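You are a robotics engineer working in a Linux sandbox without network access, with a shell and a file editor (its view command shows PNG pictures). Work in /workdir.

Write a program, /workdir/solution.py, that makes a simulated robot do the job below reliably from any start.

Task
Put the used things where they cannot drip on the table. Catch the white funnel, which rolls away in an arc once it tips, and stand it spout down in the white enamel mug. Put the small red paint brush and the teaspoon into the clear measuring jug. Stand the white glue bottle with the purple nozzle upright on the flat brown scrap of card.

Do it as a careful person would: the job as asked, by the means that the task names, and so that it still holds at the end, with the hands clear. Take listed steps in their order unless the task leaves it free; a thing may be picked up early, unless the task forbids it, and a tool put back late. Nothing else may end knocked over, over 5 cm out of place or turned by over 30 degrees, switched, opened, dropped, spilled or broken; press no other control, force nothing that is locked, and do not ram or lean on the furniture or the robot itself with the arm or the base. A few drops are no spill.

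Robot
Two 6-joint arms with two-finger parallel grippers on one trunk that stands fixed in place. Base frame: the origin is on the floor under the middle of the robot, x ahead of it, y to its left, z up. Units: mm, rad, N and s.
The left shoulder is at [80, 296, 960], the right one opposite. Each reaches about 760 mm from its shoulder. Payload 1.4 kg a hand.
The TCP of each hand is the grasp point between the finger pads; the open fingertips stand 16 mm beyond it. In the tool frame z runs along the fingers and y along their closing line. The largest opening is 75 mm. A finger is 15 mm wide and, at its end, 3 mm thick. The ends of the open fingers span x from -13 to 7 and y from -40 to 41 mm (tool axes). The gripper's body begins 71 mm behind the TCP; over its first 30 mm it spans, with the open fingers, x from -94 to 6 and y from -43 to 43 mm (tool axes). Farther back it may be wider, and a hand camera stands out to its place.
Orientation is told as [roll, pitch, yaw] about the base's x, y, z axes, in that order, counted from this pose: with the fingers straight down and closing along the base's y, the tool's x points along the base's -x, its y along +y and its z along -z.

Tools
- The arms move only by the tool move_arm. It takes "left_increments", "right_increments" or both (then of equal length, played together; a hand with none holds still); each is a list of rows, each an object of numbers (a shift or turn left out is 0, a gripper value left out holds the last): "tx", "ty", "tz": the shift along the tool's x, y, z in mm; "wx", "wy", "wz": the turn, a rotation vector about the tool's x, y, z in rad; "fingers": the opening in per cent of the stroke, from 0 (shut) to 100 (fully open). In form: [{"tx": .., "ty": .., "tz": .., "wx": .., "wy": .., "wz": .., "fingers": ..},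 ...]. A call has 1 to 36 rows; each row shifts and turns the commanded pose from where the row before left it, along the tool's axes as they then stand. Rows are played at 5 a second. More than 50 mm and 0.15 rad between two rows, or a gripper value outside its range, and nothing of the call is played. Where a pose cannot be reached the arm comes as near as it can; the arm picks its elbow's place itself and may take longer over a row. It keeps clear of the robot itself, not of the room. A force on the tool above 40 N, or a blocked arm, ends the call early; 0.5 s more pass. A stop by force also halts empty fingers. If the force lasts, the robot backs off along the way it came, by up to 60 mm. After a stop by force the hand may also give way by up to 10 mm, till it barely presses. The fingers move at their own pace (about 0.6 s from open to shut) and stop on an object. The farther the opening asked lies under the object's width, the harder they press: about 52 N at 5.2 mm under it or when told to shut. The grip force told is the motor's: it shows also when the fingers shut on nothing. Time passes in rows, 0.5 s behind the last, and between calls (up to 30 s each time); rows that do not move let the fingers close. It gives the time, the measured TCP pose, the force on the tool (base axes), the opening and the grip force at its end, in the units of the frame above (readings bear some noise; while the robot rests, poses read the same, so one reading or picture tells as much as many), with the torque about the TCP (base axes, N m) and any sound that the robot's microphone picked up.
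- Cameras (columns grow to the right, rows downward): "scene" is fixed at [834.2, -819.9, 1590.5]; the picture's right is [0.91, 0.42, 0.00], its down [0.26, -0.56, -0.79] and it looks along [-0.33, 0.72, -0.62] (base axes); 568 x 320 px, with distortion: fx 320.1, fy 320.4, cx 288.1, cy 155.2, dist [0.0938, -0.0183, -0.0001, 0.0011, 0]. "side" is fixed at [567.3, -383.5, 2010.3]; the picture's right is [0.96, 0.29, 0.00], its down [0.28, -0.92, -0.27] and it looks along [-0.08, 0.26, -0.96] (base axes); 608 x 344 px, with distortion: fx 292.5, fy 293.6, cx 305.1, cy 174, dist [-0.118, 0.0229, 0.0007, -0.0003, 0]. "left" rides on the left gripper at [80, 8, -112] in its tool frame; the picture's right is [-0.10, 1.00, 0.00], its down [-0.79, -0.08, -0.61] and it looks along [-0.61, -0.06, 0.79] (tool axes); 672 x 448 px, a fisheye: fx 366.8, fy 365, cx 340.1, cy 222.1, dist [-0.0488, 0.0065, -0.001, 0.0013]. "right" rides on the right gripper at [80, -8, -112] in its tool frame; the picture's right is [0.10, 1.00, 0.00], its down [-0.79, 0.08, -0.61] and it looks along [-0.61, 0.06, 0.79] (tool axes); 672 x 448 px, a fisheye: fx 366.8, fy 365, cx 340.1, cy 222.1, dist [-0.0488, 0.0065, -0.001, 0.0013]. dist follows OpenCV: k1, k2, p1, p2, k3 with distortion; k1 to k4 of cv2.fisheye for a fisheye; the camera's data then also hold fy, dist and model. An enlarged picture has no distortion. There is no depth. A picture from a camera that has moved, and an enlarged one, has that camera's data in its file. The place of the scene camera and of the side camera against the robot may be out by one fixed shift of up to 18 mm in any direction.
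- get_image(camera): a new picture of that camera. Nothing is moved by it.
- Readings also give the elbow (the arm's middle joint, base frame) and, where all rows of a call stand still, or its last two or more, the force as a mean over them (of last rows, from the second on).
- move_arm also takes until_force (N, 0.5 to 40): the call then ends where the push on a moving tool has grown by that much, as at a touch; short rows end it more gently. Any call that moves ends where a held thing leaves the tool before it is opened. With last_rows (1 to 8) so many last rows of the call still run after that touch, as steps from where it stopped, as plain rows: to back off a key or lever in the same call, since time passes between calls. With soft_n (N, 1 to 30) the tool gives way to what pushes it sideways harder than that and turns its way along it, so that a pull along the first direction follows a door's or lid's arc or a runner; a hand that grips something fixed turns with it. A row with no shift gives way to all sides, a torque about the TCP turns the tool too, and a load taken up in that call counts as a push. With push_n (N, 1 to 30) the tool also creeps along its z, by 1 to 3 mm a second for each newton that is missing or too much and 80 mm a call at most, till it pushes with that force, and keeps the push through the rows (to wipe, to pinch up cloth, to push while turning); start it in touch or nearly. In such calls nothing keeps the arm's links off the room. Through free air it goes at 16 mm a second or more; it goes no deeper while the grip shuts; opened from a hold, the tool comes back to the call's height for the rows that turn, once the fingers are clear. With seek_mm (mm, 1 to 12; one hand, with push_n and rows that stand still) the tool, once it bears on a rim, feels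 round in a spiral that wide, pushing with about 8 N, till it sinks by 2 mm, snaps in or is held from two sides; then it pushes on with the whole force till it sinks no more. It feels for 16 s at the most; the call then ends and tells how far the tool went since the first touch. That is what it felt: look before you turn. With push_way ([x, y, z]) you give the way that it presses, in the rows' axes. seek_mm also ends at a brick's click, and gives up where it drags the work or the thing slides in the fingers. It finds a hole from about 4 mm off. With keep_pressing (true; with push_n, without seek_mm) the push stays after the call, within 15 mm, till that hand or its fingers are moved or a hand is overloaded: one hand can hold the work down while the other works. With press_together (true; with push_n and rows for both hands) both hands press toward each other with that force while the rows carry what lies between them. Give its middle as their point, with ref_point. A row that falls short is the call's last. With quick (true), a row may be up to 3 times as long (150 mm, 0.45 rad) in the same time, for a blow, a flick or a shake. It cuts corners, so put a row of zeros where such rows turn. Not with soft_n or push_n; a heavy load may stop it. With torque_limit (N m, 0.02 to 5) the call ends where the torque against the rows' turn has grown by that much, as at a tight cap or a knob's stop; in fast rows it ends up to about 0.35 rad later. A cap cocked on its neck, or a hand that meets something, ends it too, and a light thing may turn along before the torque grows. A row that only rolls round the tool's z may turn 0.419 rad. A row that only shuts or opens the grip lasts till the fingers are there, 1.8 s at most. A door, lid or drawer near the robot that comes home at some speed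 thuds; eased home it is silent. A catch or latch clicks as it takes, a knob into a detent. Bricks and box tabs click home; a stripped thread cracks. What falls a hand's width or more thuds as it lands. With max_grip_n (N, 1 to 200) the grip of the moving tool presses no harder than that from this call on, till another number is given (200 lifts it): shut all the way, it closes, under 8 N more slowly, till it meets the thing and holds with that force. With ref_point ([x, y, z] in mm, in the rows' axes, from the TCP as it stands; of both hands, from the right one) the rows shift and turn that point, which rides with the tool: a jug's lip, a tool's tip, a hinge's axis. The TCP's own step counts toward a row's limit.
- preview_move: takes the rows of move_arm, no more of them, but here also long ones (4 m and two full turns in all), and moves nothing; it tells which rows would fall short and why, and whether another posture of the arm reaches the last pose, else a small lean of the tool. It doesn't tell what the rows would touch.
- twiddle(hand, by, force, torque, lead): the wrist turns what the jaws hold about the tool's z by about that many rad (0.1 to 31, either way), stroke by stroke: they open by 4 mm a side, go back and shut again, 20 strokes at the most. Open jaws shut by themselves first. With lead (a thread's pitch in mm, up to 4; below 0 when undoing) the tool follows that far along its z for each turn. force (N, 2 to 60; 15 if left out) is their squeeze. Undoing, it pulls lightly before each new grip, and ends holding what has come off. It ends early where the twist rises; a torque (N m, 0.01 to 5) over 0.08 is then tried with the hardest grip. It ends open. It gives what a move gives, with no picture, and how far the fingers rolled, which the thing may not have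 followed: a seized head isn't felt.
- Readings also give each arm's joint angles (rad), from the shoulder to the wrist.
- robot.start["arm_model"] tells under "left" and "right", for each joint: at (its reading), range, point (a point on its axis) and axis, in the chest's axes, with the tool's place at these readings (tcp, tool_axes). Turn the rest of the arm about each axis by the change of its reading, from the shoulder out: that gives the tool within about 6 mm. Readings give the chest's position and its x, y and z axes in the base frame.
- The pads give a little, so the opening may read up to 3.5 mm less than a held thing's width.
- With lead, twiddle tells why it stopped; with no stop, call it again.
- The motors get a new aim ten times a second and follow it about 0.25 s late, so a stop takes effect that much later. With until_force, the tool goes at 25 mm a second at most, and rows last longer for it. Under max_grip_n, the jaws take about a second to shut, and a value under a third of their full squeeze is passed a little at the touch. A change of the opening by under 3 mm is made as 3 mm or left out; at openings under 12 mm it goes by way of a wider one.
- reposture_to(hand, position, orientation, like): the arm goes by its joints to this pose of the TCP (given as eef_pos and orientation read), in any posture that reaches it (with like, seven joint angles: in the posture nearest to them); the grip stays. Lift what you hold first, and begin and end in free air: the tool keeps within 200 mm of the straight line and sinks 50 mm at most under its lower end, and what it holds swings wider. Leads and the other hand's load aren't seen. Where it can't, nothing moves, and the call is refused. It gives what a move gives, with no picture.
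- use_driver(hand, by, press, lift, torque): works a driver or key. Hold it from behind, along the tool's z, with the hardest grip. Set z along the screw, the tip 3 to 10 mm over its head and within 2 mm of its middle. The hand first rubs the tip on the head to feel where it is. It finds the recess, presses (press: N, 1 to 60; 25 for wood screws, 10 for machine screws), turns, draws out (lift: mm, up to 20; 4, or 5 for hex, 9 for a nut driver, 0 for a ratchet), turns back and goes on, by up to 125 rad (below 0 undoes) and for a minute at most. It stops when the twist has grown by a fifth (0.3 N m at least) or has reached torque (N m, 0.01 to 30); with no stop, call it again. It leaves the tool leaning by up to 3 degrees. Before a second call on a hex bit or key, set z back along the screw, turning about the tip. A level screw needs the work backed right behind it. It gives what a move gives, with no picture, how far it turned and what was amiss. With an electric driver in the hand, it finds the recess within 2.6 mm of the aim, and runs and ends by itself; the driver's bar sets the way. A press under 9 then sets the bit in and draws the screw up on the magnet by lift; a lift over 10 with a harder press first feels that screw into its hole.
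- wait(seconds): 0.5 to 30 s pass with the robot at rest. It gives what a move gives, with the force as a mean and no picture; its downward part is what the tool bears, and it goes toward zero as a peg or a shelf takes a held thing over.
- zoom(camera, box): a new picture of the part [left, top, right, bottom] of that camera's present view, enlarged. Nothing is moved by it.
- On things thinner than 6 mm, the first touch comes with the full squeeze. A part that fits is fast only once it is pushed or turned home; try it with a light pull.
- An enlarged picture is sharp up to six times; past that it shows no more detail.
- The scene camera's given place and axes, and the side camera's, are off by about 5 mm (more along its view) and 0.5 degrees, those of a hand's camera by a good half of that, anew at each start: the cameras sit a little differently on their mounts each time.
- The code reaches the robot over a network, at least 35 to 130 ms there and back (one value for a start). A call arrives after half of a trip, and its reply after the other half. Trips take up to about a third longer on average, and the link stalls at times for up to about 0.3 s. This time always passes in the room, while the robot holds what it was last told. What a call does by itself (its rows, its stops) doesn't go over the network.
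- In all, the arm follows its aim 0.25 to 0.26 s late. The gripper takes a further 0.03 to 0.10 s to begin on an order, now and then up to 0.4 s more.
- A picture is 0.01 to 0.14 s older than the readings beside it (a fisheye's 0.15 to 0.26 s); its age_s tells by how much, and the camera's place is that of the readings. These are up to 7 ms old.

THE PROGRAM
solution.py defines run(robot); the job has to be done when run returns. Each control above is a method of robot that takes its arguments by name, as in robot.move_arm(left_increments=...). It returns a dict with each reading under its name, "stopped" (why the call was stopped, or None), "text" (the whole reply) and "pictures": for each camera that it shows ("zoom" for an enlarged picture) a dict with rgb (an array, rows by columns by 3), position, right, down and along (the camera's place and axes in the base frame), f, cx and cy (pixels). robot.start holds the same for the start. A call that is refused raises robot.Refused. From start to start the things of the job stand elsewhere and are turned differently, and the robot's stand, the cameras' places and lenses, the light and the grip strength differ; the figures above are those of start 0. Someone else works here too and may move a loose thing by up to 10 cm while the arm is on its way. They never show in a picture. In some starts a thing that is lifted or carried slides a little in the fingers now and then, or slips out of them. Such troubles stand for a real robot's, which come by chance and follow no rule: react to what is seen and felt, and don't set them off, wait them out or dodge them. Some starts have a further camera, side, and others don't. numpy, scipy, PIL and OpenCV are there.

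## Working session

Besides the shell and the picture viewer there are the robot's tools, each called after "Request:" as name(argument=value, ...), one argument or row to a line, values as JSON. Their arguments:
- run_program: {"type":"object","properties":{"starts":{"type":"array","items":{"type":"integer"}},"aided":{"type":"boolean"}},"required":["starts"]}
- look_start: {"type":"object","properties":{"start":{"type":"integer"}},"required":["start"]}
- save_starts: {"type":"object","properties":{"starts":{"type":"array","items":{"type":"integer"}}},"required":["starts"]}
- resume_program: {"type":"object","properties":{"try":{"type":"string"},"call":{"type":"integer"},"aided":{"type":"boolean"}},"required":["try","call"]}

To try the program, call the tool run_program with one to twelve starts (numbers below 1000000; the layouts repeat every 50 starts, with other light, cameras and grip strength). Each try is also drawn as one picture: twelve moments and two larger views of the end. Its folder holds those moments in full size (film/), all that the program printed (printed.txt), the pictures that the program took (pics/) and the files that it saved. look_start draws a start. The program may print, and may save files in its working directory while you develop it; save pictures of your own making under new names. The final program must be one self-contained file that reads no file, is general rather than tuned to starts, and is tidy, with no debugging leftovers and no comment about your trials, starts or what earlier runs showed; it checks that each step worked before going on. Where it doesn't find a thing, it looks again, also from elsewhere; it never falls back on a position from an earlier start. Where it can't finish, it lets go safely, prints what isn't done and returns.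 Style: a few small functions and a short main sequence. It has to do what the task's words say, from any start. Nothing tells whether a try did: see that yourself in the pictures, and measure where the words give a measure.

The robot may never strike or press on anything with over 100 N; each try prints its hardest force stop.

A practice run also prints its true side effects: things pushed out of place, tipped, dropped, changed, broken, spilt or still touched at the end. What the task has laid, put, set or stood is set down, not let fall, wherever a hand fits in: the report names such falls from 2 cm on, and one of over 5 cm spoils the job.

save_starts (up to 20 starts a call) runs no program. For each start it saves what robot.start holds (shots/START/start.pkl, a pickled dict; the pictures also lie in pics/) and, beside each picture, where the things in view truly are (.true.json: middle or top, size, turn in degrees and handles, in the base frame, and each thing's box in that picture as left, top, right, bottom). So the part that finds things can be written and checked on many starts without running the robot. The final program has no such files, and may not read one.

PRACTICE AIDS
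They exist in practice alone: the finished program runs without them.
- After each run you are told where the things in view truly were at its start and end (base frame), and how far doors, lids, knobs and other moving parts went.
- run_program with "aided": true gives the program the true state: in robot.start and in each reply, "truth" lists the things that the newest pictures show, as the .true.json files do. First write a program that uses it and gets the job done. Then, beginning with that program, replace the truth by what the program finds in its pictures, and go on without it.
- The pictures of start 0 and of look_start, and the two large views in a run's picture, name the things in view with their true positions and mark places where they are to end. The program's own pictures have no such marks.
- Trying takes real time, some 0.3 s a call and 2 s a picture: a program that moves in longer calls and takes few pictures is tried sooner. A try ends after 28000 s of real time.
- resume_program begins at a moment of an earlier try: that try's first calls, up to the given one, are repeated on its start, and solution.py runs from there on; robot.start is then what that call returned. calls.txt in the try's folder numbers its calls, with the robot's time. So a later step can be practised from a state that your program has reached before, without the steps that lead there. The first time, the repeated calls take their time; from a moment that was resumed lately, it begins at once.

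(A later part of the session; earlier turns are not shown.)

```bash
cd /workdir && cat src/a_base.py src/b_views.py src/d_motion.py
```

```text
"""Funnel into the mug, brush and teaspoon into the jug, glue bottle onto the card.

The wood grain of the table serves as a map on which the cameras and the arms'
joint offsets are calibrated. Things are found by matching their shapes in all
views, and every grip, path and release is planned clear of what was seen.
Poses are 4 x 4 matrices in the base frame; lengths are mm, angles rad.
"""
from collections import namedtuple
from itertools import product

import cv2
import numpy as np
from scipy.ndimage import gaussian_filter1d, minimum_filter1d
from scipy.optimize import least_squares
from scipy.spatial import cKDTree
from scipy.spatial.transform import Rotation

TABLE = 880.0
AREA = (280, 900, -720, 640)  # x and y limits of the part of the table that is mapped
SIDE = {"left": 1, "right": -1}
RNG = np.random.default_rng(0)


class Trouble(Exception):
    """A step did not go as planned."""


# ---------------------------------------------------------------- poses

def vec(*parts):
    return np.stack(np.broadcast_arrays(*parts), -1).astype(float)


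def norm(v):
    return np.linalg.norm(v, axis=-1)


def shift(x=0.0, y=0.0, z=0.0):
    p = vec(x, y, z)
    pose = np.tile(np.eye(4), p.shape[:-1] + (1, 1))
    pose[..., :3, 3] = p
    return pose


def turn(axis, angle):
    i, j = {"x": (1, 2), "y": (2, 0), "z": (0, 1)}[axis]
    pose = shift(np.zeros(np.shape(angle)))
    pose[..., i, i] = pose[..., j, j] = np.cos(angle)
    pose[..., j, i], pose[..., i, j] = np.sin(angle), -np.sin(angle)
    return pose


def inv(pose):
    return np.linalg.inv(pose)


def apply(pose, points):
    return points @ np.swapaxes(pose[..., :3, :3], -1, -2) + pose[..., None, :3, 3]


def from_six(six):
    """Pose from a shift and a rotation vector."""
    six = np.asarray(six, float)
    pose = shift(six[..., 0], six[..., 1], six[..., 2])
    pose[..., :3, :3] = Rotation.from_rotvec(six[..., 3:].reshape(-1, 3)).as_matrix().reshape(six.shape[:-1] + (3, 3))
    return pose


def to_six(pose):
    return np.concatenate([pose[..., :3, 3], Rotation.from_matrix(pose[..., :3, :3]).as_rotvec()], -1)


def gap(a, b):
    """How far apart two poses are: mm, with a turn counted at 100 mm from the axis."""
    six = to_six(inv(a) @ b)
    return max(norm(six[:3]), 100 * norm(six[3:]))


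def on_table(x, y, yaw=0.0):
    return shift(x, y, TABLE) @ turn("z", yaw)


def lattice(xs, ys, zs, pitch):
    axes = [np.linspace(lo, hi, int((hi - lo) / pitch) + 1) for lo, hi in (xs, ys, zs)]
    return vec(*np.meshgrid(*axes)).reshape(-1, 3)


def evolve(merit, x, sigma, rounds, brood, keep, shrink):
    """The row of greatest merit, and that merit, found by mutating the best rows of x."""
    score = merit(x)
    for _ in range(rounds):
        kept = np.argsort(-score)[:keep]
        young = x[RNG.choice(kept, brood)] + RNG.normal(size=(brood, x.shape[1])) * sigma
        x, score, sigma = np.vstack([x[kept], young]), np.r_[score[kept], merit(young)], sigma * shrink
    return x[score.argmax()], score.max()


# ---------------------------------------------------------------- kinematics

DOWN = turn("y", np.pi)
UPPER_ARM, FOREARM, CRANK = 264.0, 252.2, 0.2402
JOINT_LOW = np.array([-2.0, -1.53, CRANK + 0.1, -1.53, -1.53, -2.05])
JOINT_HIGH = np.array([2.0, 2.05, 3.05, 1.53, 1.53, 2.05])


def links(hand, q):
    """Frames of shoulder, elbow, forearm end, wrist and tool."""
    q = np.moveaxis(q, -1, 0)
    shoulder = shift(60, 300 * SIDE[hand], 960) @ turn("z", q[0]) @ shift(20) @ turn("y", q[1])
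    elbow = shoulder @ shift(z=UPPER_ARM) @ turn("y", q[2] - CRANK)
    forearm = elbow @ shift(z=FOREARM) @ turn("y", q[3] + CRANK)
    wrist = forearm @ shift(z=74) @ turn("x", -q[4])
    return shoulder, elbow, forearm, wrist, wrist @ turn("z", q[5]) @ shift(44, 0, 166.5)


def forward(hand, q):
    return links(hand, q)[-1]


def inverse(hand, tool):
    """Joint angles for tool poses; out of reach, the elbow comes out overstretched."""
    x, y, z = np.moveaxis((tool @ shift(-44, 0, -166.5))[..., :3, 3] - [60, 300 * SIDE[hand], 960], -1, 0)
    yaw = np.arctan2(y, x)
    local = turn("z", -yaw) @ tool
    pitch = (np.arctan2(local[..., 0, 2], local[..., 2, 2]) + 1.2) % (2 * np.pi) - 1.2
    r, z = np.hypot(x, y) - 20 - 74 * np.sin(pitch), z - 74 * np.cos(pitch)
    stretch = (r * r + z * z - UPPER_ARM ** 2 - FOREARM ** 2) / (2 * UPPER_ARM * FOREARM)
    bend = np.arccos(np.clip(stretch, -1, 1)) - np.maximum(stretch - 1, 0)
    lean = np.arctan2(r, z) - np.arctan2(FOREARM * np.sin(bend), UPPER_ARM + FOREARM * np.cos(bend))
    return vec(yaw, lean, bend + CRANK, pitch - lean - bend - CRANK,
               np.arcsin(np.clip(local[..., 1, 2], -1, 1)), np.arctan2(local[..., 1, 0], local[..., 1, 1]))


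def joint_room(q, bend):
    """How far the joints are from their ends. A nearly straight elbow bears and feels badly, so it keeps some bend."""
    return np.minimum(np.minimum(q - JOINT_LOW, JOINT_HIGH - q).min(-1), 0.4 * (q[..., 2] - CRANK - bend))


def outreach(q):
    """How far the wrist is in front of the shoulder's upright axis; behind it the arm would have to flip."""
    pitches = np.cumsum(q[..., 1:4] + [0, -CRANK, CRANK], -1)
    return 20 + np.sin(pitches) @ [UPPER_ARM, FOREARM, 74]


def read_pose(reply, hand):
    pose = shift(*reply[hand + "_eef_pos"])
    pose[:3, :3] = Rotation.from_euler("xyz", reply[hand + "_orientation"]).as_matrix()
    return pose @ DOWN


def hand_balls(opening):
    """The gripper and its camera as balls (x, y, z, radius) in the tool frame."""
    rows = [(12, 4, (3, -5)), (1, 5, (2, -8, -18)), (-13, 7, (1, -16, -32)), (-28, 9, (0, -20, -38, -55)),
            (-44, 11, (-2, -24, -44, -64, -84)), (-60, 14, (-3, -30, -57, -84))]
    fingers = [(x, side * (opening / 2 + r - 1.5), z, r) for z, r, xs in rows for x in xs for side in (-1, 1)]
    body = [(x, y, z, 19) for x in (-12, -44, -76) for y in (-26, 0, 26) for z in (-72, -90)]
    camera = [(x, 0, -120, 9) for x in (5, 20, 35, 50, 65)] + [(86, 0, -120, 23)]
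    return np.array(fingers + body + camera + [(-44, 0, -115, 35)], float)


def arm_balls(hand, q, opening):
    """Centres and radii of balls that cover an arm, the hand's first."""
    parts = [[(0, 0, z, 50) for z in (0, 90, 180)],
             [(0, 0, 0, 55)] + [(x, 0, z, 44) for x, z in ((-45, 60), (-32, 125), (-16, 190))],
             [(0, 0, 0, 48), (-15, 0, 40, 42)], [(0, 0, 5, 40), (-62, 0, 0, 40)], hand_balls(opening)]
    parts, frames = [np.array(p, float) for p in parts[::-1]], links(hand, q)[::-1]
    return (np.concatenate([apply(f, p[:, :3]) for f, p in zip(frames, parts)], -2),
            np.concatenate([p[:, 3] for p in parts]))


# ---------------------------------------------------------------- views

CELL = 1.5  # mm per pixel of a plan, which is a picture of a level plane: rows along x, columns along y
PLAN_SIZE = (int((AREA[3] - AREA[2]) / CELL), int((AREA[1] - AREA[0]) / CELL))
FAR = 3000.0
LINEAR = ((np.arange(256) / 255) ** 2.2).astype(np.float32)


def plan_to_base(z):
    return np.array([[0, CELL, AREA[0]], [CELL, 0, AREA[2]], [0, 0, z], [0, 0, 1]])


def cells_to_points(rows, columns, z):
    return vec(AREA[0] + rows * CELL, AREA[2] + columns * CELL, z)


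def sample(image, u, v):
    return cv2.remap(image, u.astype(np.float32), v.astype(np.float32), cv2.INTER_LINEAR)


def blur(image, sigma):
    return cv2.GaussianBlur(image, (0, 0), sigma)


def disc(size):
    return cv2.getStructuringElement(cv2.MORPH_ELLIPSE, (int(size) | 1, int(size) | 1))


def picture_pose(picture):
    pose = shift(*picture["position"])
    pose[:3, :3] = Rotation.from_matrix(np.array([picture[k] for k in ("right", "down", "along")]).T).as_matrix()
    return pose


def lens_matrix(picture):
    return np.array([[picture["f"], 0, picture["cx"]], [0, picture.get("fy", picture["f"]), picture["cy"]], [0, 0, 1]])


class View:
    """An undistorted picture, its camera's pose, and for each pixel how far the sight is clear."""

    def __init__(self, picture, camera, pose):
        self.camera, self.pose, self.charted = camera, pose, True
        self.rgb, self.lens = picture["rgb"], lens_matrix(picture)
        self.clear = np.full(self.rgb.shape[:2], FAR, np.float32)
        if picture.get("model") == "fisheye":
            flat = np.array([[360.0, 0, 490], [0, 360, 310], [0, 0, 1]])
            maps = cv2.fisheye.initUndistortRectifyMap(self.lens, np.array(picture["dist"], float), np.eye(3),
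                                                       flat, (980, 580), cv2.CV_32FC1)
            self.rgb = cv2.remap(self.rgb, *maps, cv2.INTER_LINEAR, borderMode=cv2.BORDER_REPLICATE)
            self.clear, self.lens = cv2.remap(self.clear, *maps, cv2.INTER_NEAREST), flat

    def matrix(self):
        return self.lens @ inv(self.pose)[:3]

    def project(self, points):
        """Pixels and depths of points."""
        matrix = self.matrix()
        p = points @ matrix[:, :3].T + matrix[:, 3]
        return p[..., :2] / np.maximum(p[..., 2:], 1.0), p[..., 2]

    def hide(self, centres, radii):
        """Mask out what a set of balls covers."""
        pixels, depths = self.project(centres[:, None] + radii[:, None, None] * BALL)
        cover = np.full_like(self.clear, FAR)
        for k in np.argsort(-depths.min(1)):
            if depths[k].min() > 10 and abs(pixels[k]).max() < 1e4:
                cv2.fillConvexPoly(cover, cv2.convexHull(pixels[k].astype(np.int32)), depths[k].min())
        self.clear = np.minimum(self.clear, cover)

    def shows(self, points):
        pixels, depth = self.project(points)
        return (((pixels > 0) & (pixels < self.clear.shape[::-1])).all(1) & (depth > 30)).any()

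    def plan(self, image, z=TABLE):
        """The image as it would lie in the plane at height z."""
        return cv2.warpPerspective(image, self.matrix() @ plan_to_base(z), PLAN_SIZE,
                                   flags=cv2.INTER_LINEAR | cv2.WARP_INVERSE_MAP)

    def weight(self, z=TABLE):
        """How well each cell of that plane is seen: 0 where hidden or seen too flat."""
        x, y, height = self.pose[:3, 3] - [AREA[0], AREA[2], z]
        dx = np.arange(PLAN_SIZE[1], dtype=np.float32)[:, None] * CELL - np.float32(x)
        dy = np.arange(PLAN_SIZE[0], dtype=np.float32) * CELL - np.float32(y)
        steep = height / np.sqrt(dx * dx + dy * dy + height * height)
        ahead = dx * self.pose[0, 2] + dy * self.pose[1, 2] > height * self.pose[2, 2]
        return (np.clip(3 * steep - 1.1, 0, 1) * ahead * (self.plan(self.clear, z) > 0.99 * FAR)).astype(np.float32)


def spiral(count):
    """Points spread evenly over the unit sphere."""
    z, angle = np.linspace(-1, 1, count), np.arange(count) * 2.39996
    return vec(np.sqrt(1 - z * z) * np.cos(angle), np.sqrt(1 - z * z) * np.sin(angle), z)


BALL = spiral(48)


# ---------------------------------------------------------------- calibration on the wood grain

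def wood(view):
    """Where on the table the view shows the colour of its wood."""
    r, g, b = cv2.split(view.rgb.astype(np.float32))
    mask = (r > 45) & (r < 252) & (r - b > 0.17 * r) & (g > 0.42 * r) & (g < 0.88 * r) & (g > 1.06 * b)
    return view.plan(mask.astype(np.float32))


def warmth(view):
    """Log of red minus blue, which glare leaves unchanged."""
    r, _, b = cv2.split(cv2.LUT(view.rgb, LINEAR))
    return view.plan(np.log(np.maximum(r - b, 0.004)))


def band(image, seen, fine, coarse):
    """The detail of an image between two scales, from where it is seen alone."""
    sharp, soft = (blur(image * seen, sigma) / (blur(seen, sigma) + 1e-4) for sigma in (fine, coarse))
    return sharp - soft


def grain(view):
    """Coarse and fine grain of the bare table as a plan, and where it is seen."""
    seen = cv2.erode((wood(view) > 0.9) * (view.weight() > 0.1).astype(np.float32), disc(3))
    tone, cover = warmth(view), blur(seen, 16) + 1e-4
    bands = [band(tone, seen, *scales) for scales in ((3.3, 13), (1, 4.6))]
    return np.array([np.clip(b / np.sqrt(blur(b * b * seen, 16) / cover + 1e-4), -3, 3) * seen for b in bands]), seen


def grain_map(views):
    """The mean grain of several views, and where any of them sees it."""
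    bands, seen = zip(*map(grain, views))
    return sum(bands) / np.maximum(sum(seen), 1), sum(seen) > 0


def table_hits(pose, rays):
    rays = rays @ np.swapaxes(pose[..., :3, :3], -1, -2)
    return pose[..., None, :3, 3] + rays * ((TABLE - pose[..., 2, 3])[..., None] / rays[..., 2])[..., None]


def register(views, chart, doubt, tries=0):
    """Move the pose that the views share, about as far as doubt (mm, rad) allows, till their grain fits the chart."""
    view, (bands, seen) = views[0], grain_map(views)
    rows, columns = np.nonzero(seen)
    if len(rows) < 4000:
        return False
    rays = apply(inv(view.pose), cells_to_points(rows, columns, TABLE))
    odds = np.maximum(norm(rays), 250) ** -2.0
    pick = RNG.choice(len(rows), 3000, p=odds / odds.sum())
    rays, values, sigma = rays[pick], bands[:, rows[pick], columns[pick]], np.repeat(doubt, 3)

    def lookup(x, layer, count):
        hits = table_hits(view.pose @ from_six(x), rays[:count])
        return sample(chart[layer], (hits[..., 1] - AREA[2]) / CELL, (hits[..., 0] - AREA[0]) / CELL)

    def likeness(x, layer, count):
        found, own = lookup(x, layer, count), values[layer, :count]
        return found @ own / np.sqrt((own @ own) * ((found * found).sum(-1) + 0.1 * count))

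    def polish(x, count):
        for layer in (0,) * 6 + (1,) * 8:
            step = np.repeat([0.7, 0.7 / np.median(norm(rays))], 3) * (2 - layer)
            found = lookup(np.vstack([x, x + np.diag(step), x - np.diag(step)]), layer, count)
            slope, error = (found[1:7] - found[7:]) / (2 * step[:, None]), values[layer, :count] - found[0]
            trust = slope * (found[0] != 0) / (1 + error ** 2) * (60 / count)
            x = x + 1.4 * np.linalg.solve(trust @ slope.T + np.diag(sigma ** -2), trust @ error - x / sigma ** 2)
        return x

    starts = np.vstack([np.zeros(6), RNG.normal(size=(tries, 6)) * sigma])
    starts = np.array([polish(x, 1000) for x in starts[np.argsort(-likeness(starts, 0, 800))[:5]]])
    x = polish(starts[likeness(starts, 1, 3000).argmax()], 3000)
    if likeness(x[None], 1, 3000)[0] < 0.3 or abs(x / sigma).max() > 4:
        return False
    pose = view.pose @ from_six(x)
    for view in views:
        view.pose = pose
    return True


def recharted(pose, old, new):
    """A pose found on a chart drawn from camera pose old, if that camera really stands at new."""
    spots = vec(pose[0, 3] + np.array([0, 100, 0]), pose[1, 3] + np.array([0, 0, 100]), TABLE)
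    a, b, c = table_hits(new, apply(inv(old), spots))[:, :2] @ [1, 1j]
    change = ((b - a) - 1j * (c - a)) / 200
    return (shift(a.real, a.imag, TABLE + (pose[2, 3] - TABLE) * abs(change)) @ turn("z", np.angle(change))
            @ shift(*-pose[:3, 3]) @ pose)


def calibrate(arms, views, chart_camera, chart_doubt):
    """Fit joint offsets, camera mounts and the chart camera's pose to registered hand views."""
    sigma = np.array([0.012, 0.017, 0.022, 0.045, 0.045, 0.045, 3, 3, 3, 0.005, 0.005, 0.005] * 2
                     + list(np.repeat(chart_doubt, 3)))

    def unpack(x):
        x = x * sigma
        for arm, part in zip(arms.values(), (x[:12], x[12:24])):
            arm.offset, arm.mount = part[:6], arm.given_mount @ from_six(part[6:])
        return chart_camera @ from_six(x[24:])

    def misfit(x):
        camera, rows = unpack(x), []
        for view in views:
            arm = arms[view.camera]
            seen = recharted(view.pose, chart_camera, camera) @ inv(arm.mount)
            rows.append(to_six(inv(forward(arm.hand, view.joints + arm.offset)) @ seen) / np.repeat([1.6, 0.005], 3))
        rows = np.ravel(rows)
        return np.r_[rows / (1 + rows ** 2 / 6) ** 0.25, x]

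    return unpack(least_squares(misfit, np.zeros(len(sigma)), xtol=1e-3, ftol=1e-4).x)


# ---------------------------------------------------------------- moving

ROBOT_BODY = np.vstack([lattice((0, 150), (-220, 220), (900, 900), 20), lattice((-30, 50), (-40, 40), (900, 1700), 25)])


def between(a, b, share):
    """Poses on the straight way from a to b."""
    return a @ from_six(np.multiply.outer(share, to_six(inv(a) @ b)))


class Arm:
    """One arm with its calibration, its commanded pose and what it holds."""

    def __init__(self, robot, hand):
        self.robot, self.hand, self.reply = robot, hand, robot.start
        self.command = read_pose(robot.start, hand)
        self.offset, self.trim = np.zeros(6), shift()
        self.mount = self.given_mount = inv(self.command) @ picture_pose(robot.start["pictures"][hand])
        self.thing = self.hold = self.grip = None  # the held thing, the tool's pose in its frame, the kind of grip

    def read_joints(self):
        return inverse(self.hand, read_pose(self.reply, self.hand))

    def joints(self):
        return self.read_joints() + self.offset

    def aimed_joints(self):
        return inverse(self.hand, self.command) + self.offset

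    def pose(self):
        return self.trim @ forward(self.hand, self.joints())

    def width(self):
        return self.reply[self.hand + "_grip_width"]

    def balls(self, q=None, opening=None):
        return arm_balls(self.hand, self.joints() if q is None else q, self.width() if opening is None else opening)

    def heed(self, reply, command):
        """Take in the reply to a move that was to end with this commanded pose."""
        stopped = reply["stopped"] or next((key for key in reply if "out of reach" in key), None)
        self.reply, self.command = reply, read_pose(reply, self.hand) if stopped else command
        if stopped:
            raise Trouble(f"the {self.hand} arm stopped: {stopped}")

    def send(self, rows, command):
        self.heed(self.robot.move_arm(**{self.hand + "_increments": rows}), command)

    def send_pose(self, pose):
        position, angles = pose[:3, 3].tolist(), Rotation.from_matrix((pose @ DOWN)[:3, :3]).as_euler("xyz").tolist()
        self.heed(self.robot.reposture_to(hand=self.hand, position=position, orientation=angles), pose)

    def play(self, way, speed):
        """Follow way(share), which gives joint angles, with a soft start and end."""
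        for count in range(3, 400):
            share = np.linspace(0, 1, count + 1)
            motors = way(share ** 2 * (3 - 2 * share)) - self.offset
            poses = forward(self.hand, np.clip(motors, JOINT_LOW, JOINT_HIGH))
            poses[0] = self.command
            steps = to_six(inv(poses[:-1]) @ poses[1:])
            if norm(steps[1:, :3]).max() < speed / 5 and norm(steps[1:, 3:]).max() < min(0.13, speed / 1400):
                break
        if self.thing == "bottle":  # under its weight the tool hangs so far below its aim that rows may end as blocked
            for pose in poses[2 - count % 2::2]:
                self.send_pose(pose)
            return
        rows = [dict(zip(("tx", "ty", "tz", "wx", "wy", "wz"), step.tolist())) for step in steps]
        for first in range(0, count, 36):
            self.send(rows[first:first + 36], poses[min(first + 36, count)])

    def swing(self, goal, speed=200):
        """Move by the joints, keeping up what the command leads by to bear a load."""
        start, self.trim = self.aimed_joints(), shift()
        goal = goal + (start - self.joints()) * (self.thing == "bottle")
        self.play(lambda share: start + np.outer(share, goal - start), speed)

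    def slide(self, aim, speed=60):
        """Move the commanded pose on a straight line, to that of these joint angles."""
        start, goal = forward(self.hand, np.array([self.aimed_joints(), aim]))
        self.play(lambda share: inverse(self.hand, between(start, goal, share)), speed)

    def solve(self, pose):
        return inverse(self.hand, inv(self.trim) @ pose)

    def nudge(self, goal, speed):
        """Slide by what is missing to a pose, so that the command keeps its lead against friction and load."""
        self.slide(self.aimed_joints() + self.solve(goal) - self.joints(), speed)

    def reach(self, goal, speed=60, within=6, nudges=1):
        """Go to a pose in short stages and take out the error that is left. If something blocks the way, go back."""
        start, stages = self.aimed_joints(), int(gap(self.pose(), goal) / 55) + 1
        for pose in between(self.pose(), goal, np.minimum(np.arange(1, stages + nudges + 1) / stages, 1)):
            self.nudge(pose, speed)
            if gap(self.pose(), goal) < within:
                return
            if norm((self.command - read_pose(self.reply, self.hand))[:3, 3]) > 32 + 45 * (self.thing == "bottle"):
                self.slide(start)
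                raise Trouble(f"something is in the way of the {self.hand} arm")

    def fingers(self, opening):
        self.send([{"fingers": float(np.clip(opening / 0.75, 0, 100))}], self.command)

    def holding(self):
        """Whether the fingers still have their thing; the bottle's nozzle alone gives no hold."""
        return self.thing is not None and self.width() > (20 if self.thing == "bottle" else 0.7)


class Space:
    """Free space for one arm among a cloud of obstacle points, over a table whose front edge is at some x."""

    def __init__(self, arm, cloud, edge):
        self.arm, self.edge, self.tree = arm, edge, cKDTree(np.vstack([cloud, ROBOT_BODY]), 32)
        self.load = apply(inv(arm.hold), SPARSE[arm.thing]) if arm.thing else np.zeros((0, 3))

    def gaps(self, centres, radii, limit=45):
        return np.minimum(self.tree.query(centres, distance_upper_bound=limit + np.max(radii))[0] - radii, limit)

    def hand_room(self, q, opening=None, touching=0, limit=45):
        """Least gap of the arm from obstacles and table; so many of its first balls may just touch the table."""
        centres, radii = self.arm.balls(q, opening)
        centres, radii = centres[..., :-2, :], radii[:-2]
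        gaps = [self.gaps(centres[..., part, :], radii[part], limit).min(-1) for part in (radii < 12, radii >= 12)]
        heights = centres[..., 2] - TABLE - radii
        heights[..., :touching] = 4 * (heights[..., :touching] + 6)
        return np.min(gaps + [heights.min(-1)], 0)

    def room(self, q):
        """Least gap of the arm and of what it holds. A load that is high up or beyond the table's edge counts as tight."""
        x, _, z = np.moveaxis(load := apply(forward(self.arm.hand, q), self.load), -1, 0)
        gaps = np.min([self.gaps(load, 2), z - TABLE, np.maximum(np.minimum(x - self.edge, 1290 - z), 18)], 0)
        return np.min([self.hand_room(q), gaps.min(-1, initial=99), outreach(q) - 45], 0)

    def route(self, goal):
        """Joint waypoints from where the arm is to goal; only near these two may the way be tight."""
        start = self.arm.joints()
        ends = np.array([start, goal])
        tight = self.room(ends) - 4

        def clear(a, b):
            q = np.linspace(a, b, int(abs(b - a).max() / 0.035) + 3)
            least = np.minimum(need, (tight + need * norm(q[:, None] - ends)).min(1))
            return (self.room(q[2::4]) >= least[2::4]).all() and (self.room(q) >= least).all()

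        for need, spread in ((35, 0.25), (25, 0.45), (12, 0.6)):
            if clear(start, goal):
                return [goal]
            vias = start + RNG.uniform(-0.1, 1.1, (300, 1)) * (goal - start) + RNG.normal(size=(300, 6)) * spread
            vias = vias[(joint_room(vias - self.arm.offset, 0.55) > 0.05) & (self.room(vias) > need + 5)]
            firsts, lasts = [], []
            for via in vias[np.argsort(norm(vias - start) + norm(vias - goal))[:60]]:
                out, home = clear(start, via), clear(goal, via)
                if out and home:
                    return [via, goal]
                firsts, lasts = firsts + [via] * int(out), lasts + [via] * int(home)
            for a, b in product(firsts[:8], lasts[:8]):
                if clear(a, b):
                    return [a, b, goal]
        raise Trouble(f"no clear way for the {self.arm.hand} arm")
```

```bash
cd /workdir && cat src/e_cell.py && cat src/c_shapes.py
```

```text
# ---------------------------------------------------------------- the work cell

PARKED = np.array([-0.25, -0.75, 1.85, 1.2, 0, 0])  # joint angles of the right arm; the left mirrors them
SURVEY = np.array([[0.67, 0.15, 1.27, 1.41, -0.45, -1.88], [-0.24, 0.49, 0.72, 1.4, 0.34, -1.83],
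                   [0.37, 0.1, 1.1, 1.44, -0.12, 0.38], [-0.19, 0.21, 1.33, 0.93, 0.41, 1.87],
                   [-0.56, 0.52, 0.93, 1.09, 0.67, 1.85]])
UNSEEN = np.vstack([lattice((330, 660), (-700, 700), (1055, 1055), 20), lattice((660, 660), (-700, 700), (1055, 1260), 20)])
WORK_AREA = lattice((340, 800), (-620, 560), (TABLE, TABLE + 140), 35)
NEARBY = 135  # how far around its last place a thing is looked for at first
HOME = {"funnel": "mug", "brush": "jug", "spoon": "jug", "bottle": "card"}


def mirrored(hand, q):
    return q * np.where([True, False, False, False, True, True], -SIDE[hand], 1)


def charted(views):
    return [view for view in views if view.charted]


class Cell:
    """The arms, the cameras and what is known about the things on the table."""

    def __init__(self, robot):
        self.robot = robot
        self.arms = {hand: Arm(robot, hand) for hand in SIDE}
        self.fixed = {name: picture_pose(robot.start["pictures"][name])
                      for name in ("side", "scene") if name in robot.start["pictures"]}
        self.chart, self.built, self.fixtures, self.edge = None, None, UNSEEN, AREA[0]
        self.things, self.first_seen, self.done, self.laid = {}, {}, set(), {name: [] for name in HOME}

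    def other(self, arm):
        return self.arms["left" if arm.hand == "right" else "right"]

    def holder(self, name):
        return next((arm for arm in self.arms.values() if arm.thing == name), None)

    def where(self, name):
        arm = self.holder(name)
        return arm.pose() @ inv(arm.hold) if arm else self.things[name]

    def space(self, arm, carried=None):
        """The free space for an arm: as things are, or as they will be once it carries a thing alone."""
        other = self.other(arm)
        centres, radii = other.balls(mirrored(other.hand, PARKED) if carried else None)
        skin = (centres[:, None] + radii[:, None, None] * BALL).reshape(-1, 3)
        things = np.vstack([self.fixtures] + [apply(self.where(name), SHAPES[name])
                                              for name in self.things if name not in (carried, arm.thing, "card")])
        floors = [norm(things - self.things[name][:3, 3]) < 50 for name in ("mug", "jug") if name in self.things]
        things = things[~(np.any(floors, 0) & (things[:, 2] < TABLE + 8) & (carried is not None))]
        return Space(arm, np.vstack([things, skin]), self.edge)

    def travel(self, arm, goal):
        for q in self.space(arm).route(goal):
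            arm.swing(q)

    def park(self, arm):
        if abs(arm.joints() - mirrored(arm.hand, PARKED)).max() > 0.2:
            self.travel(arm, mirrored(arm.hand, PARKED))

    def masked(self, view):
        for arm in self.arms.values():
            centres, radii = arm.balls()
            if view.camera == arm.hand:
                own = hand_balls(arm.width())
                own = own[own[:, 2] > -100]
                view.hide(apply(view.pose @ inv(arm.mount), own[:, :3]), own[:, 3] + 2.5)
            else:
                view.hide(centres, radii + 7)
        return view

    def hand_view(self, arm):
        """A new view from a hand. If it fits the chart, it trims the arm's pose."""
        arm.reply = self.robot.wait(seconds=0.5)
        plain = forward(arm.hand, arm.joints()) @ arm.mount
        view = View(self.robot.get_image(camera=arm.hand)["pictures"][arm.hand], arm.hand, plain)
        view.joints = arm.read_joints()
        self.masked(view)
        view.charted = self.chart is not None and register([view], self.chart, (5, 0.015), 600)
        if view.charted:
            arm.trim = view.pose @ inv(plain)
        view.pose = arm.trim @ plain
        return view

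    def fixed_views(self, points):
        """Enlarged pictures from the fixed cameras that together show the points."""
        views = []
        for name, pose in self.fixed.items():
            picture = self.robot.start["pictures"][name]
            full, local = np.array(picture["rgb"].shape[1::-1]), apply(inv(pose), points)
            pixels = cv2.projectPoints(local, np.zeros(3), np.zeros(3), lens_matrix(picture),
                                       np.array(picture.get("dist", np.zeros(5)), float))[0][:, 0]
            pixels = pixels[((pixels > 0) & (pixels < full)).all(1) & (norm(local[:, :2]) < 1.4 * local[:, 2])]
            if not len(pixels):
                continue
            size = full / np.clip(np.median(norm(local)) / picture["f"] / 1.15, 1.5, 5)
            low, span = pixels.min(0), np.ptp(pixels, axis=0) + 1
            counts = np.ceil(span / size / 0.97)
            for tile in np.unique((pixels - low) // (span / counts), axis=0):
                corner = np.clip(low + (tile + 0.5) * span / counts - size / 2, 0, full - size)
                zoom = self.robot.zoom(camera=name, box=np.r_[corner, corner + size].tolist())["pictures"]["zoom"]
                views.append(self.masked(View(zoom, name, pose)))
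        return views

    def look(self, points=WORK_AREA):
        return [self.hand_view(arm) for arm in self.arms.values()] + self.fixed_views(points)

    def raise_arms(self):
        for arm in self.arms.values():
            pose = arm.pose()
            arm.slide(arm.solve(shift(z=max(1015 - pose[2, 3], 0)) @ pose), 150)
            arm.swing(np.r_[arm.joints()[0], PARKED[1:]])
            arm.swing(mirrored(arm.hand, PARKED))

    def tour(self):
        """Hand views from all over the table."""
        views = []
        for arm in self.arms.values():
            for q in SURVEY:
                self.travel(arm, mirrored(arm.hand, q))
                views.append(self.hand_view(arm))
            self.park(arm)
        return views

    def calibrate(self, fixed, views):
        """Bring all cameras and both arms into agreement on the wood grain, as one fixed camera sees it."""
        main, *others = self.fixed
        for doubt, tries in (((10, 0.05), 4000), ((3, 0.008), 200), (None, 0)):
            self.chart = grain_map([view for view in fixed if view.camera == main])[0]
            if not tries:
                break
            sightings = [view for view in views if register([view], self.chart, doubt, tries)]
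            if any(sum(view.camera == hand for view in sightings) < 2 for hand in SIDE):
                raise Trouble("the hand cameras could not be calibrated")
            self.fixed[main] = calibrate(self.arms, sightings, self.fixed[main], (doubt[0], 0.008 if tries > 200 else 0.002))
            for view in fixed + views:
                arm = self.arms.get(view.camera)
                view.pose = forward(arm.hand, view.joints + arm.offset) @ arm.mount if arm else self.fixed[view.camera]
        for view in views:
            view.charted = register([view], self.chart, (3, 0.008), 200)
        for name in others:
            tiles = [view for view in fixed if view.camera == name]
            if tiles and register(tiles, self.chart, (8, 0.01), 600):
                self.fixed[name] = tiles[0].pose

    def survey(self):
        """Views of the table from all sides. The first ones calibrate and show what is built up on it."""
        fixed, views = self.fixed_views(WORK_AREA), self.tour()
        if self.built is None:
            self.calibrate(fixed, views)
            self.built, self.edge = built_up(fixed + views), front_edge(fixed + views)
            rows, columns = np.nonzero((self.built > cv2.erode(self.built.astype(np.uint8), disc(15)))[::6, ::6])
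            self.fixtures = np.vstack([cells_to_points(6 * rows, 6 * columns, TABLE + z) for z in range(0, 370, 10)])
            block = self.seek("block", charted(fixed + views))
            self.things.update({"block": block.pose} if block.match > SURE else {})
        return fixed + views

    def loose(self):
        """The things that are still to be moved or to take something up."""
        return [name for name in PARTS if any(name in job for job in HOME.items() if job[0] not in self.done)]

    def free_cells(self, name, centre, radius):
        """Where on the table, within a circle, the middle of a thing could be."""
        taken = self.built.astype(np.uint8)
        for other in set(self.things) - {name, "card"}:
            points = apply(self.where(other), SHAPES[other])
            cells = (points[points[:, 2] < TABLE + 40, 1::-1] - [AREA[2], AREA[0]]) / CELL
            if len(cells):
                cv2.fillConvexPoly(taken, cv2.convexHull(cells.astype(np.int32)), 1)
        taken[:20] = taken[-40:] = taken[:, :40] = taken[:, -20:] = 1
        near = norm((cells_to_points(*np.indices(taken.shape), 0) - centre)[..., :2]) < radius
        return near & (cv2.dilate(taken, disc(17)) == 0)

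    def seek(self, name, views, centre=0, radius=FAR):
        """The best fit of a thing on the table. What looked the same when it was first seen elsewhere doesn't count."""
        place, before = self.first_seen.get(name, (0, []))
        fits = [found for found in search(name, views, self.free_cells(name, centre, radius))
                if norm(middle(name, found.pose) - place) < 40 or found.match > match(name, found.pose, before) + 0.07]
        return best(fits + [Fit(0.0, shift())])

    def locate(self, name, views, radius=NEARBY):
        """Whether a thing is seen on the table: where it was, else around there. What stands in it moves along."""
        old, views = self.things.get(name), charted(views)
        if old is None:
            found = self.seek(name, views)
        else:
            found = fit_resting(name, old, views)
            if found.match < SURE:
                other = self.seek(name, views, middle(name, old), radius)
                found = other if other.match > max(found.match, SEEN) + 0.07 else found
            if upright(found.pose) and name != "bottle" and gap(found.pose, old) > 8:
                found = settle(name, found.pose, views)
        if found.match > SEEN:
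            self.things[name] = found.pose
            self.first_seen.setdefault(name, (middle(name, found.pose), views))
            for content in self.done:
                if HOME[content] == name:
                    self.things[content] = found.pose @ inv(old) @ self.things[content]
        return found.match > SEEN


# ---------------------------------------------------------------- shapes of the things

# Weights for the logs of red, green and blue that make a part stand out from the table.
WHITE, PALE, STEEL, DARK, RED, PURPLE, TAN, SHADE, GLINT = np.array([
    [-4, 3.5, 2.5], [-7, 3, 4], [-12, 3, 5], [-7, -3, 0], [7, -9, 3], [1, -4, 4], [-8, 12, 0.5], [-15, 5, 0], [-17, 0, 22]])


def marks(points, normals, colour, line=False):
    """Rows of point, outward normal, colour weights, and whether the part shows as a line instead of an edge."""
    return np.hstack([points, normals / norm(normals)[:, None], np.tile([*colour, line], (len(points), 1))])


def lathe(colour, *rows, pitch=5.0):
    """Marks on a body with oval sections, from rows of z, half sizes along x and y, and x of the middle."""
    rows = np.array([(*row, row[1], 0) if len(row) == 2 else (*row, 0)[:4] for row in rows], float)
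    lengths = np.r_[0, np.cumsum(norm(np.diff(rows[:, :3], axis=0)))]
    fine = np.array([np.interp(np.arange(0, lengths[-1], 0.1), lengths, column) for column in rows.T]).T
    fine = gaussian_filter1d(fine, 5, axis=0, mode="nearest")
    slope = np.gradient(fine, axis=0)
    bend = abs(np.gradient(np.unwrap(np.arctan2(slope[:, 0], slope[:, 2]))))
    index = np.unique(np.cumsum(norm(slope[:, :3]) / pitch + bend / 0.25).astype(int), return_index=True)[1]
    rings = []
    for (z, a, b, x), (dz, da, db, dx) in zip(fine[index], slope[index]):
        angle = np.linspace(0, 2 * np.pi, max(24, 4 * int(1.5 * max(a, b) / pitch)), endpoint=False)
        c, s = np.cos(angle), np.sin(angle)
        reach = np.hypot(a * c, b * s)
        rings.append(marks(vec(x + a * a * c / reach, b * b * s / reach, z),
                           vec(c * dz, s * dz, -(a * da * c * c + b * db * s * s) / reach - dx * c), colour))
    return np.vstack(rings)


def wire(colour, path, radius):
    """Marks on a wire along a path; one of no thickness shows as a line."""
    along = np.gradient(path, axis=0)
    first = np.cross(along, [0.3, 0.7, 0.65])
    first, second = (v / norm(v)[:, None] for v in (first, np.cross(along, first)))
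    normals = np.vstack([np.cos(a) * first + np.sin(a) * second for a in np.arange(24) * np.pi / 12])
    return marks(np.tile(path, (24, 1)) + radius * normals, normals, colour, radius == 0)


def arc(radius, z, start=-np.pi, end=np.pi, beak=0):
    angle = np.arange(start, end, 5 / radius)
    radius = radius + beak * np.exp(-((angle - np.pi) / 0.3) ** 2)
    return vec(radius * np.cos(angle), radius * np.sin(angle), z)


def strap(*corners):
    """A path in the x-z plane."""
    lengths = np.r_[0, np.cumsum(norm(np.diff(corners, axis=0)))]
    x, z = (np.interp(np.arange(0, lengths[-1], 5), lengths, column) for column in np.transpose(corners))
    return vec(x, 0, z)


def moved(pose, part):
    return np.hstack([apply(pose, part[:, :3]), part[:, 3:6] @ pose[:3, :3].T, part[:, 6:]])


def sheet(y, z, x):
    """Marks on the outside of the rim of a tan rectangle with these half sizes."""
    rim = wire(TAN, strap((0, z), (y, z), (y, -z), (-y, -z), (-y, z), (0, z)), 1)
    return moved(shift(x) @ turn("z", np.pi / 2), rim[(rim[:, :3] * rim[:, 3:6]).sum(1) > 2])


def thinned(points, pitch):
    return points[np.unique(np.round(points[:, :3] / pitch), axis=0, return_index=True)[1]]


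# Each thing's z is its long axis, pointing up when it stands; handles and the funnel's tab point along x.
FLAT = turn("y", -np.pi / 2)
PARTS = {
    "funnel": [lathe(WHITE, (0, 4), (0, 6.5), (52, 8.8), (116, 56), (117, 57.5), (125, 57.5), (125, 54)),
               moved(shift(z=124) @ inv(FLAT), lathe(WHITE, (59, 1, 11), (73, 1, 11), (77, 1, 7), (77, 0.5, 1)))],
    "mug": [lathe(WHITE, (0, 36), (0, 39), (4, 41), (74, 42)), lathe(PALE, (76, 44), (79, 44), (80, 43), (80, 40)),
            wire(WHITE, strap((43, 25), (57, 28), (67, 38), (70, 48), (67, 58), (57, 68), (43, 71)), 6)],
    "jug": [lathe(SHADE, (5, 50), (140, 59.5)), wire(GLINT, arc(47, 3), 0), wire(GLINT, arc(58, 144, -2.6, 2.6), 0),
            np.vstack([wire(GLINT, arc(58, 144, 2.6, 3.7, 13), 0),
                       wire(GLINT, strap((62, 131), (75, 131), (86, 127), (94, 117), (97, 100), (95, 35)), 8)])],
    "bottle": [lathe(PURPLE, (132, 14.5), (149, 14.5), (151, 7.5), (175, 3.5), (175, 1)),
               lathe(PALE, (0, 28, 16), (0, 31, 19), (4, 34, 22), (100, 34, 22), (128, 15, 14), (131, 13))],
    "brush": [lathe(STEEL, (1, 1, 2), (1, 5, 20), (40, 7, 21), (73, 7, 21)),
              lathe(RED, (80, 6.5, 20), (106, 5.5, 9), (122, 5.5, 9), (152, 5.5, 12.5), (168, 4.5, 11.5), (178, 1, 2))],
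    "spoon": [lathe(STEEL, (0, 1, 2, 2), (8, 4, 10.5), (24, 6.5, 15, -1), (38, 5, 10.5), (46, 2, 3.5, 3),
                    (62, 1.7, 2.3, 4.5), (100, 1.7, 3.8, -1), (132, 1.7, 4.8, -5), (140, 1, 2, -5.5), pitch=4)],
    "card": [sheet(39, 59, 0)],
    "block": [sheet(30, 54, 29)],  # the cork sanding block, which is only in the way
}
MARKS = {name: np.vstack(parts) for name, parts in PARTS.items()}
HELD_SPOON = marks(*np.hsplit(MARKS["spoon"][:, :6], 2), DARK)  # lifted, it mirrors the table and shows by its darkness
SHAPES = {name: thinned(rows[:, :3], 4) for name, rows in MARKS.items()}
SPARSE = {name: thinned(points, np.sqrt(len(points)) / 3.3) for name, points in SHAPES.items()}
# The ways a thing can rest on the table, each with the height at which its section is easiest to spot.
RESTS = {"funnel": [(shift(z=125) @ turn("x", np.pi), 4), (shift(55, 0, 5.5) @ turn("y", -1.155), 30)],
         "bottle": [(shift(), 140), (shift(88, 0, 21) @ FLAT @ turn("z", np.pi / 2), 21)],
         "spoon": [(shift(70, 0, 7) @ FLAT, 6), (shift(70, 0, 3) @ turn("y", -1.5) @ turn("z", np.pi), 9)],
         "brush": [(shift(88, 0, 6.5) @ FLAT, 6)], "card": [(shift(z=2) @ FLAT, 2)],
         "block": [(FLAT, 29)], "mug": [(shift(), 78)], "jug": [(shift(), 147)]}
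```

```bash
cd /workdir && cat src/g_plans.py
```

```text
# ---------------------------------------------------------------- grips, goals and plans

BACK = shift(z=-55)  # from a grip to where the approach begins and the retreat ends
FINGER_BALLS = 24
ANY = (-np.pi, np.pi)

# hold: the tool's pose in the thing's frame; down and above: the thing's poses in the goal's frame
Plan = namedtuple("Plan", "merit arm name grip goal hold down above")


class Family:
    """Poses with their costs, made from parameters that lie between limits."""
    bend = 0.2  # of a grip: the least bend of the elbow
    sway = pull = 0  # of a goal: how far the thing may be leant and drawn toward the arm as it rises

    def __init__(self, make, *limits, **facts):
        self.make, (self.low, self.high) = make, np.reshape(limits, (-1, 2)).T
        self.__dict__.update(facts)

    def __call__(self, shares):
        return self.make(*(self.low + np.clip(shares, 0, 1) * (self.high - self.low)).T)


def across(height, azimuth, lean, flip):
    """A pinch across the thing's axis; at lean 0 the fingers point down that axis."""
    return shift(z=height) @ turn("z", azimuth) @ turn("y", lean) @ DOWN @ turn("z", np.pi * (flip > 0))


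def by_handle(height, side, lean, flip):
    """A flat handle rolls over unless both fingertips are level."""
    askew = np.interp(abs(np.sin(side)), (0, 0.06, 0.2, 0.6), (0, 2, 35, 50))
    return across(height, side, lean, flip), askew + 3 * abs(lean - 1.5)


def by_spout(height, azimuth, lean, flip):
    return across(height, azimuth, lean, flip), 3 * abs(lean - 2.1)


def by_rim(azimuth, swing, flip):
    wall = turn("z", azimuth) @ shift(52.5, 0, 113) @ turn("y", 0.45) @ turn("x", swing)
    return wall @ DOWN @ turn("z", np.pi / 2 * np.sign(flip)), 8 * abs(swing)


def by_body(height, lean, flip):
    return across(height, 0, lean, flip), 0.1 * height - 8


def by_cap(azimuth, lean, flip):
    return across(141, azimuth, lean, flip), 15


SHUT = Family(None, opening=0, width=0)
SPOUT = Family(by_spout, (24, 30), ANY, (1.6, 2.7), (-1, 1), opening=60, width=(7, 21))
RIM = Family(by_rim, (0.7, 5.6), (-0.6, 0.6), (-1, 1), opening=42, width=(1.5, 14))
GRIPS = {
    "funnel": [RIM, SPOUT],
    "brush": [Family(by_handle, (146, 152), (-0.4, 0.4), (0.85, 2.3), (-1, 1), opening=50, width=(15, 29))],
    "spoon": [Family(by_handle, (100, 122), (face - 0.4, face + 0.4), (0.85, 2.3), (-1, 1), opening=32, width=(1, 12))
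              for face in (0, np.pi)],
    "bottle": [Family(by_body, (75, 94), (-1.6, 1.6), (-1, 1), opening=75, width=(32, 48), bend=0.55),
               Family(by_cap, ANY, (0.5, 1.6), (-1, 1), opening=70, width=(22, 34), bend=0.55)],
}


def stood(x, y, z, azimuth, lean, spin):
    return shift(x, y, z) @ turn("z", azimuth) @ turn("y", lean) @ turn("z", spin)


def in_mug(azimuth, lean, spin):
    return stood(0, 0, 7, azimuth, lean, spin), 0


def in_jug(x, y, z, azimuth, lean, spin):
    return stood(x, y, z, azimuth, lean, spin), 0.4 * (z - 8) + np.maximum(z - 20, 0)


def against_far_wall(offset, z, azimuth, lean, spin):
    pose, cost = in_jug(offset * np.cos(azimuth), offset * np.sin(azimuth), z, azimuth, lean, spin)
    return pose, cost + 3 * abs(azimuth) + 0.15 * (25 - offset) + 4 * abs(np.sin(spin))


def on_card(x, y, spin):
    return inv(RESTS["card"][0][0]) @ stood(x, y, 3, 0, 0, spin), 0.3 * abs(x) + 0.6 * abs(y)


GOALS = {
    "funnel": Family(in_mug, ANY, (0, 0.06), ANY, base="mug", rise=92, sway=0.7),
    "brush": Family(against_far_wall, (-25, 25), (8, 30), (-2, 2), (0.12, 0.45), ANY, base="jug", rise=158, sway=0.6),
    "spoon": Family(in_jug, (-36, 36), (-36, 36), (8, 36), ANY, (0, 0.6), ANY, base="jug", rise=158, sway=0.6),
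    "bottle": Family(on_card, (-18, 18), (-12, 12), ANY, base="card", rise=60, sway=0.1, pull=40),
}


def offered(taker):
    """The funnel in the air between the arms, its mouth toward the taker."""
    def make(x, y, z, azimuth, lean, spin):
        side = SIDE[taker.hand]
        return stood(x, side * y, z, side * azimuth, lean, spin), 8 * abs(azimuth - 2.3) + 8 * abs(lean - 1.4)
    return Family(make, (440, 520), (-70, 10), (1080, 1180), (1.9, 2.6), (1.0, 1.8), ANY, base=None, rise=0)


def handy(name, giver, taker, tried):
    """On the table before the taker, in line with its reach and away from the places already tried."""
    def make(x, y, z, yaw, way, spin):
        dx, dy, way = x - 60, y - 300 * SIDE[taker.hand], (way > 0) * (len(RESTS[name]) - 1)
        askew = abs(np.cos(yaw - np.arctan2(dy, dx) + np.pi / 2 * (name == "bottle"))) * (name != "funnel")
        rests = np.array([rest for rest, _ in RESTS[name]])
        cost = 30 * askew + 0.15 * abs(np.hypot(dx, dy) - 430) + 25 * way * (name != "spoon") + 1.5 * (z - 1)
        cost += 8 * (giver is not taker) + sum(30 * np.exp(-(np.hypot(x - a, y - b) / 80) ** 2) for a, b, _ in tried)
        return on_table(x, y, yaw) @ shift(z=z) @ rests[way] @ turn("z", spin * (name == "funnel")), cost
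    return Family(make, (430, 560), (-360, 360), (1, 22), ANY, (-1, 1), ANY, base=None, rise=50)


def frame(cell, goal):
    """The frame in which a goal is given; how a round vessel is turned doesn't count."""
    pose = cell.things[goal.base] if goal.base else shift()
    return shift(*pose[:3, 3]) if upright(pose) else pose


def above_table(tool):
    """Draw tool poses back till the fingertips are no lower than the table."""
    tips = apply(tool, vec([7, 7, -8, -8], [6, -6, 6, -6], 16))[..., 2].min(-1)
    return tool @ shift(z=-np.minimum(np.maximum(TABLE - tips, 0) / np.maximum(-tool[..., 2, 2], 0.3), 16))


def lifted(cell, tool):
    """Tool poses raised off the table: away from its front edge if that is near, else toward the robot."""
    return shift(np.clip((cell.edge + 160 - tool[..., 0, 3]) / 4, -12, 15), 0, 50) @ tool


def snag(cell, tool, opening):
    """How many mm too low a fingertip is that has to close in over the table's edge."""
    x, _, z = np.moveaxis(apply(tool, vec([7, -8, 7, -8], np.array([1, 1, -1, -1]) * opening / 2, 16)), -1, 0)
    return ((x < cell.edge + 4) * np.maximum(TABLE + 2 - z, 0)).max(-1) * (x.max(-1) > cell.edge)


def raised(arm, thing, goal, share):
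    """A thing's poses lifted from a goal, with a share of the lean and the pull toward the arm that it allows."""
    x, y, z = thing[:, :3, 3].T
    pivot = shift(x, y, z) @ turn("z", np.arctan2(y - 300 * SIDE[arm.hand], x - 60))
    return pivot @ shift(-share * goal.pull, 0, goal.rise) @ turn("y", -share * goal.sway) @ inv(pivot) @ thing


def within_wall(down, above):
    """Whether a long thing stays inside the jug's wall all the way down."""
    axis = apply(between(down, above, np.linspace(0, 0.8, 5)), vec(0, 0, np.arange(0, 150, 14)))
    return ((axis[..., 2] > 150) | (norm(axis[..., :2]) < 54)).all((0, 2))


def safety(grip, empty, laden, tool, hover, load=None):
    """How much room, in mm, an arm has: laden between these tool poses and hover, empty on the way straight back."""
    way = between(tool, hover, np.linspace(0, 1, 4))
    q = inverse(laden.arm.hand, np.concatenate([way, [tool, tool @ BACK]]))
    room = np.minimum(100 * joint_room(q - laden.arm.offset, grip.bend).min(0), 16)
    for space, part, opening in ((empty, q[4:], grip.opening), (laden, q[:4], np.mean(grip.width))):
        good = room > 2
        room[good] = np.minimum(room[good], space.hand_room(part[:, good], opening, FINGER_BALLS, 14).min(0) + 2)
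    if load is not None:
        good = room > 2
        room[good] = np.minimum(room[good], 1.5 * laden.gaps(apply(way[:, good], load[good]), 1, 11).min((0, 2)))
    return room - 30 * (~good)


def plan(cell, arm, name, grip, goal):
    """The best way to take a thing, unless it is held already, and to bring it to a goal. No way has merit -inf."""
    pose, base, count = cell.where(name), frame(cell, goal), len(grip.low)
    here, there = cell.space(arm), cell.space(arm, name)

    def weigh(x):
        (hold, cost), (down, extra) = grip(x[:, :count]), goal(x[:, count:-1])
        room, share = np.full((2, len(x)), 16.0), np.clip(x[:, -1], 0, 1)
        if arm.thing:
            hold, cost = np.array([arm.hold] * len(x)), 0
        else:
            tool = above_table(pose @ hold)
            hold, room[0] = inv(pose) @ tool, safety(grip, here, there, tool, lifted(cell, tool))
            cost = cost + 10 * snag(cell, tool, grip.opening)
        above, good = raised(arm, base @ down, goal, share), room[0] > 2
        if goal.base == "jug":
            good &= within_wall(down, inv(base) @ above)
        room[1] = -200
        room[1, good] = safety(grip, there, there, (base @ down @ hold)[good], (above @ hold)[good],
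                               apply(inv(hold[good]), SPARSE[name]))
        brink = np.maximum(cell.edge + 40 - apply(base @ down, SPARSE[name])[..., 0].min(-1), 0)
        cost = cost + extra + 5 * share * goal.sway + 0.3 * brink
        merit = (room + 2 * np.minimum(room - 9, 0) + 3 * np.minimum(room - 5, 0)).sum(0) - cost
        return merit, room.min(0), hold, down, inv(base) @ above

    x = evolve(lambda x: weigh(x)[0], RNG.uniform(size=(2500, count + len(goal.low) + 1)), 0.18, 20, 160, 16, 0.83)[0]
    merit, room, *poses = (column[0] for column in weigh(x[None]))
    return Plan(merit if room > 3 else -np.inf, arm, name, grip, goal, *poses)


def choose(cell, name, to_table=False):
    """A plan that brings a thing to its place; else one that hands it over, or lays it where it is easier to take."""
    near, holder = cell.arms["left" if cell.things[HOME[name]][1, 3] > 0 else "right"], cell.holder(name)
    taker, tried = cell.other(near) if name == "funnel" else near, cell.laid[name]
    ways = [(holder, holder.grip)] if holder else list(product(cell.arms.values(), GRIPS[name]))
    stages = [[(arm, grip, GOALS[name]) for arm, grip in ways],
              [(arm, grip, offered(near)) for arm, grip in ways if grip is SPOUT and arm is not near],
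              [(arm, grip, handy(name, arm, taker, tried)) for arm, grip in ways]]
    job = Plan(-np.inf, *[None] * 7)
    for options in stages[2 * to_table:]:
        job = best([job] + [plan(cell, arm, name, grip, goal) for arm, grip, goal in options])
        if job.merit > 8 - 12 * len(tried) - 8 * bool(holder):
            break
    if job.merit == -np.inf:
        raise Trouble(f"no way to move the {name}")
    return job


def plan_rake(cell, arm, name):
    """Tool poses between which shut fingertips, pressed on a flat thing, draw it toward the arm."""
    def make(station, swerve, tilt, roll):
        x, y, _ = apply(cell.things[name], vec(0, 0, station)).T
        spot = on_table(x, y, np.arctan2(y - 300 * SIDE[arm.hand], x - 60) + swerve)
        tool = spot @ shift(20, 0, 2) @ turn("y", -tilt) @ DOWN @ turn("z", roll) @ shift(z=-16)
        room = safety(SHUT, space, space, tool, end := spot @ shift(-100) @ inv(spot) @ tool)
        return np.where(room > 3, 100, 0) + room - 0.15 * abs(station - 70) - 8 * (tilt + abs(swerve)), tool, end

    space, strokes = cell.space(arm, name), Family(make, (20, 135), (-0.9, 0.9), (0.2, 1.15), (-2, 2))
    x, merit = evolve(lambda x: strokes(x)[0], RNG.uniform(size=(1500, 4)), 0.18, 15, 120, 12, 0.8)
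    if merit < 50:
        raise Trouble(f"the {name} lies out of reach")
    return [poses[0] for poses in strokes(x[None])[1:]]
```

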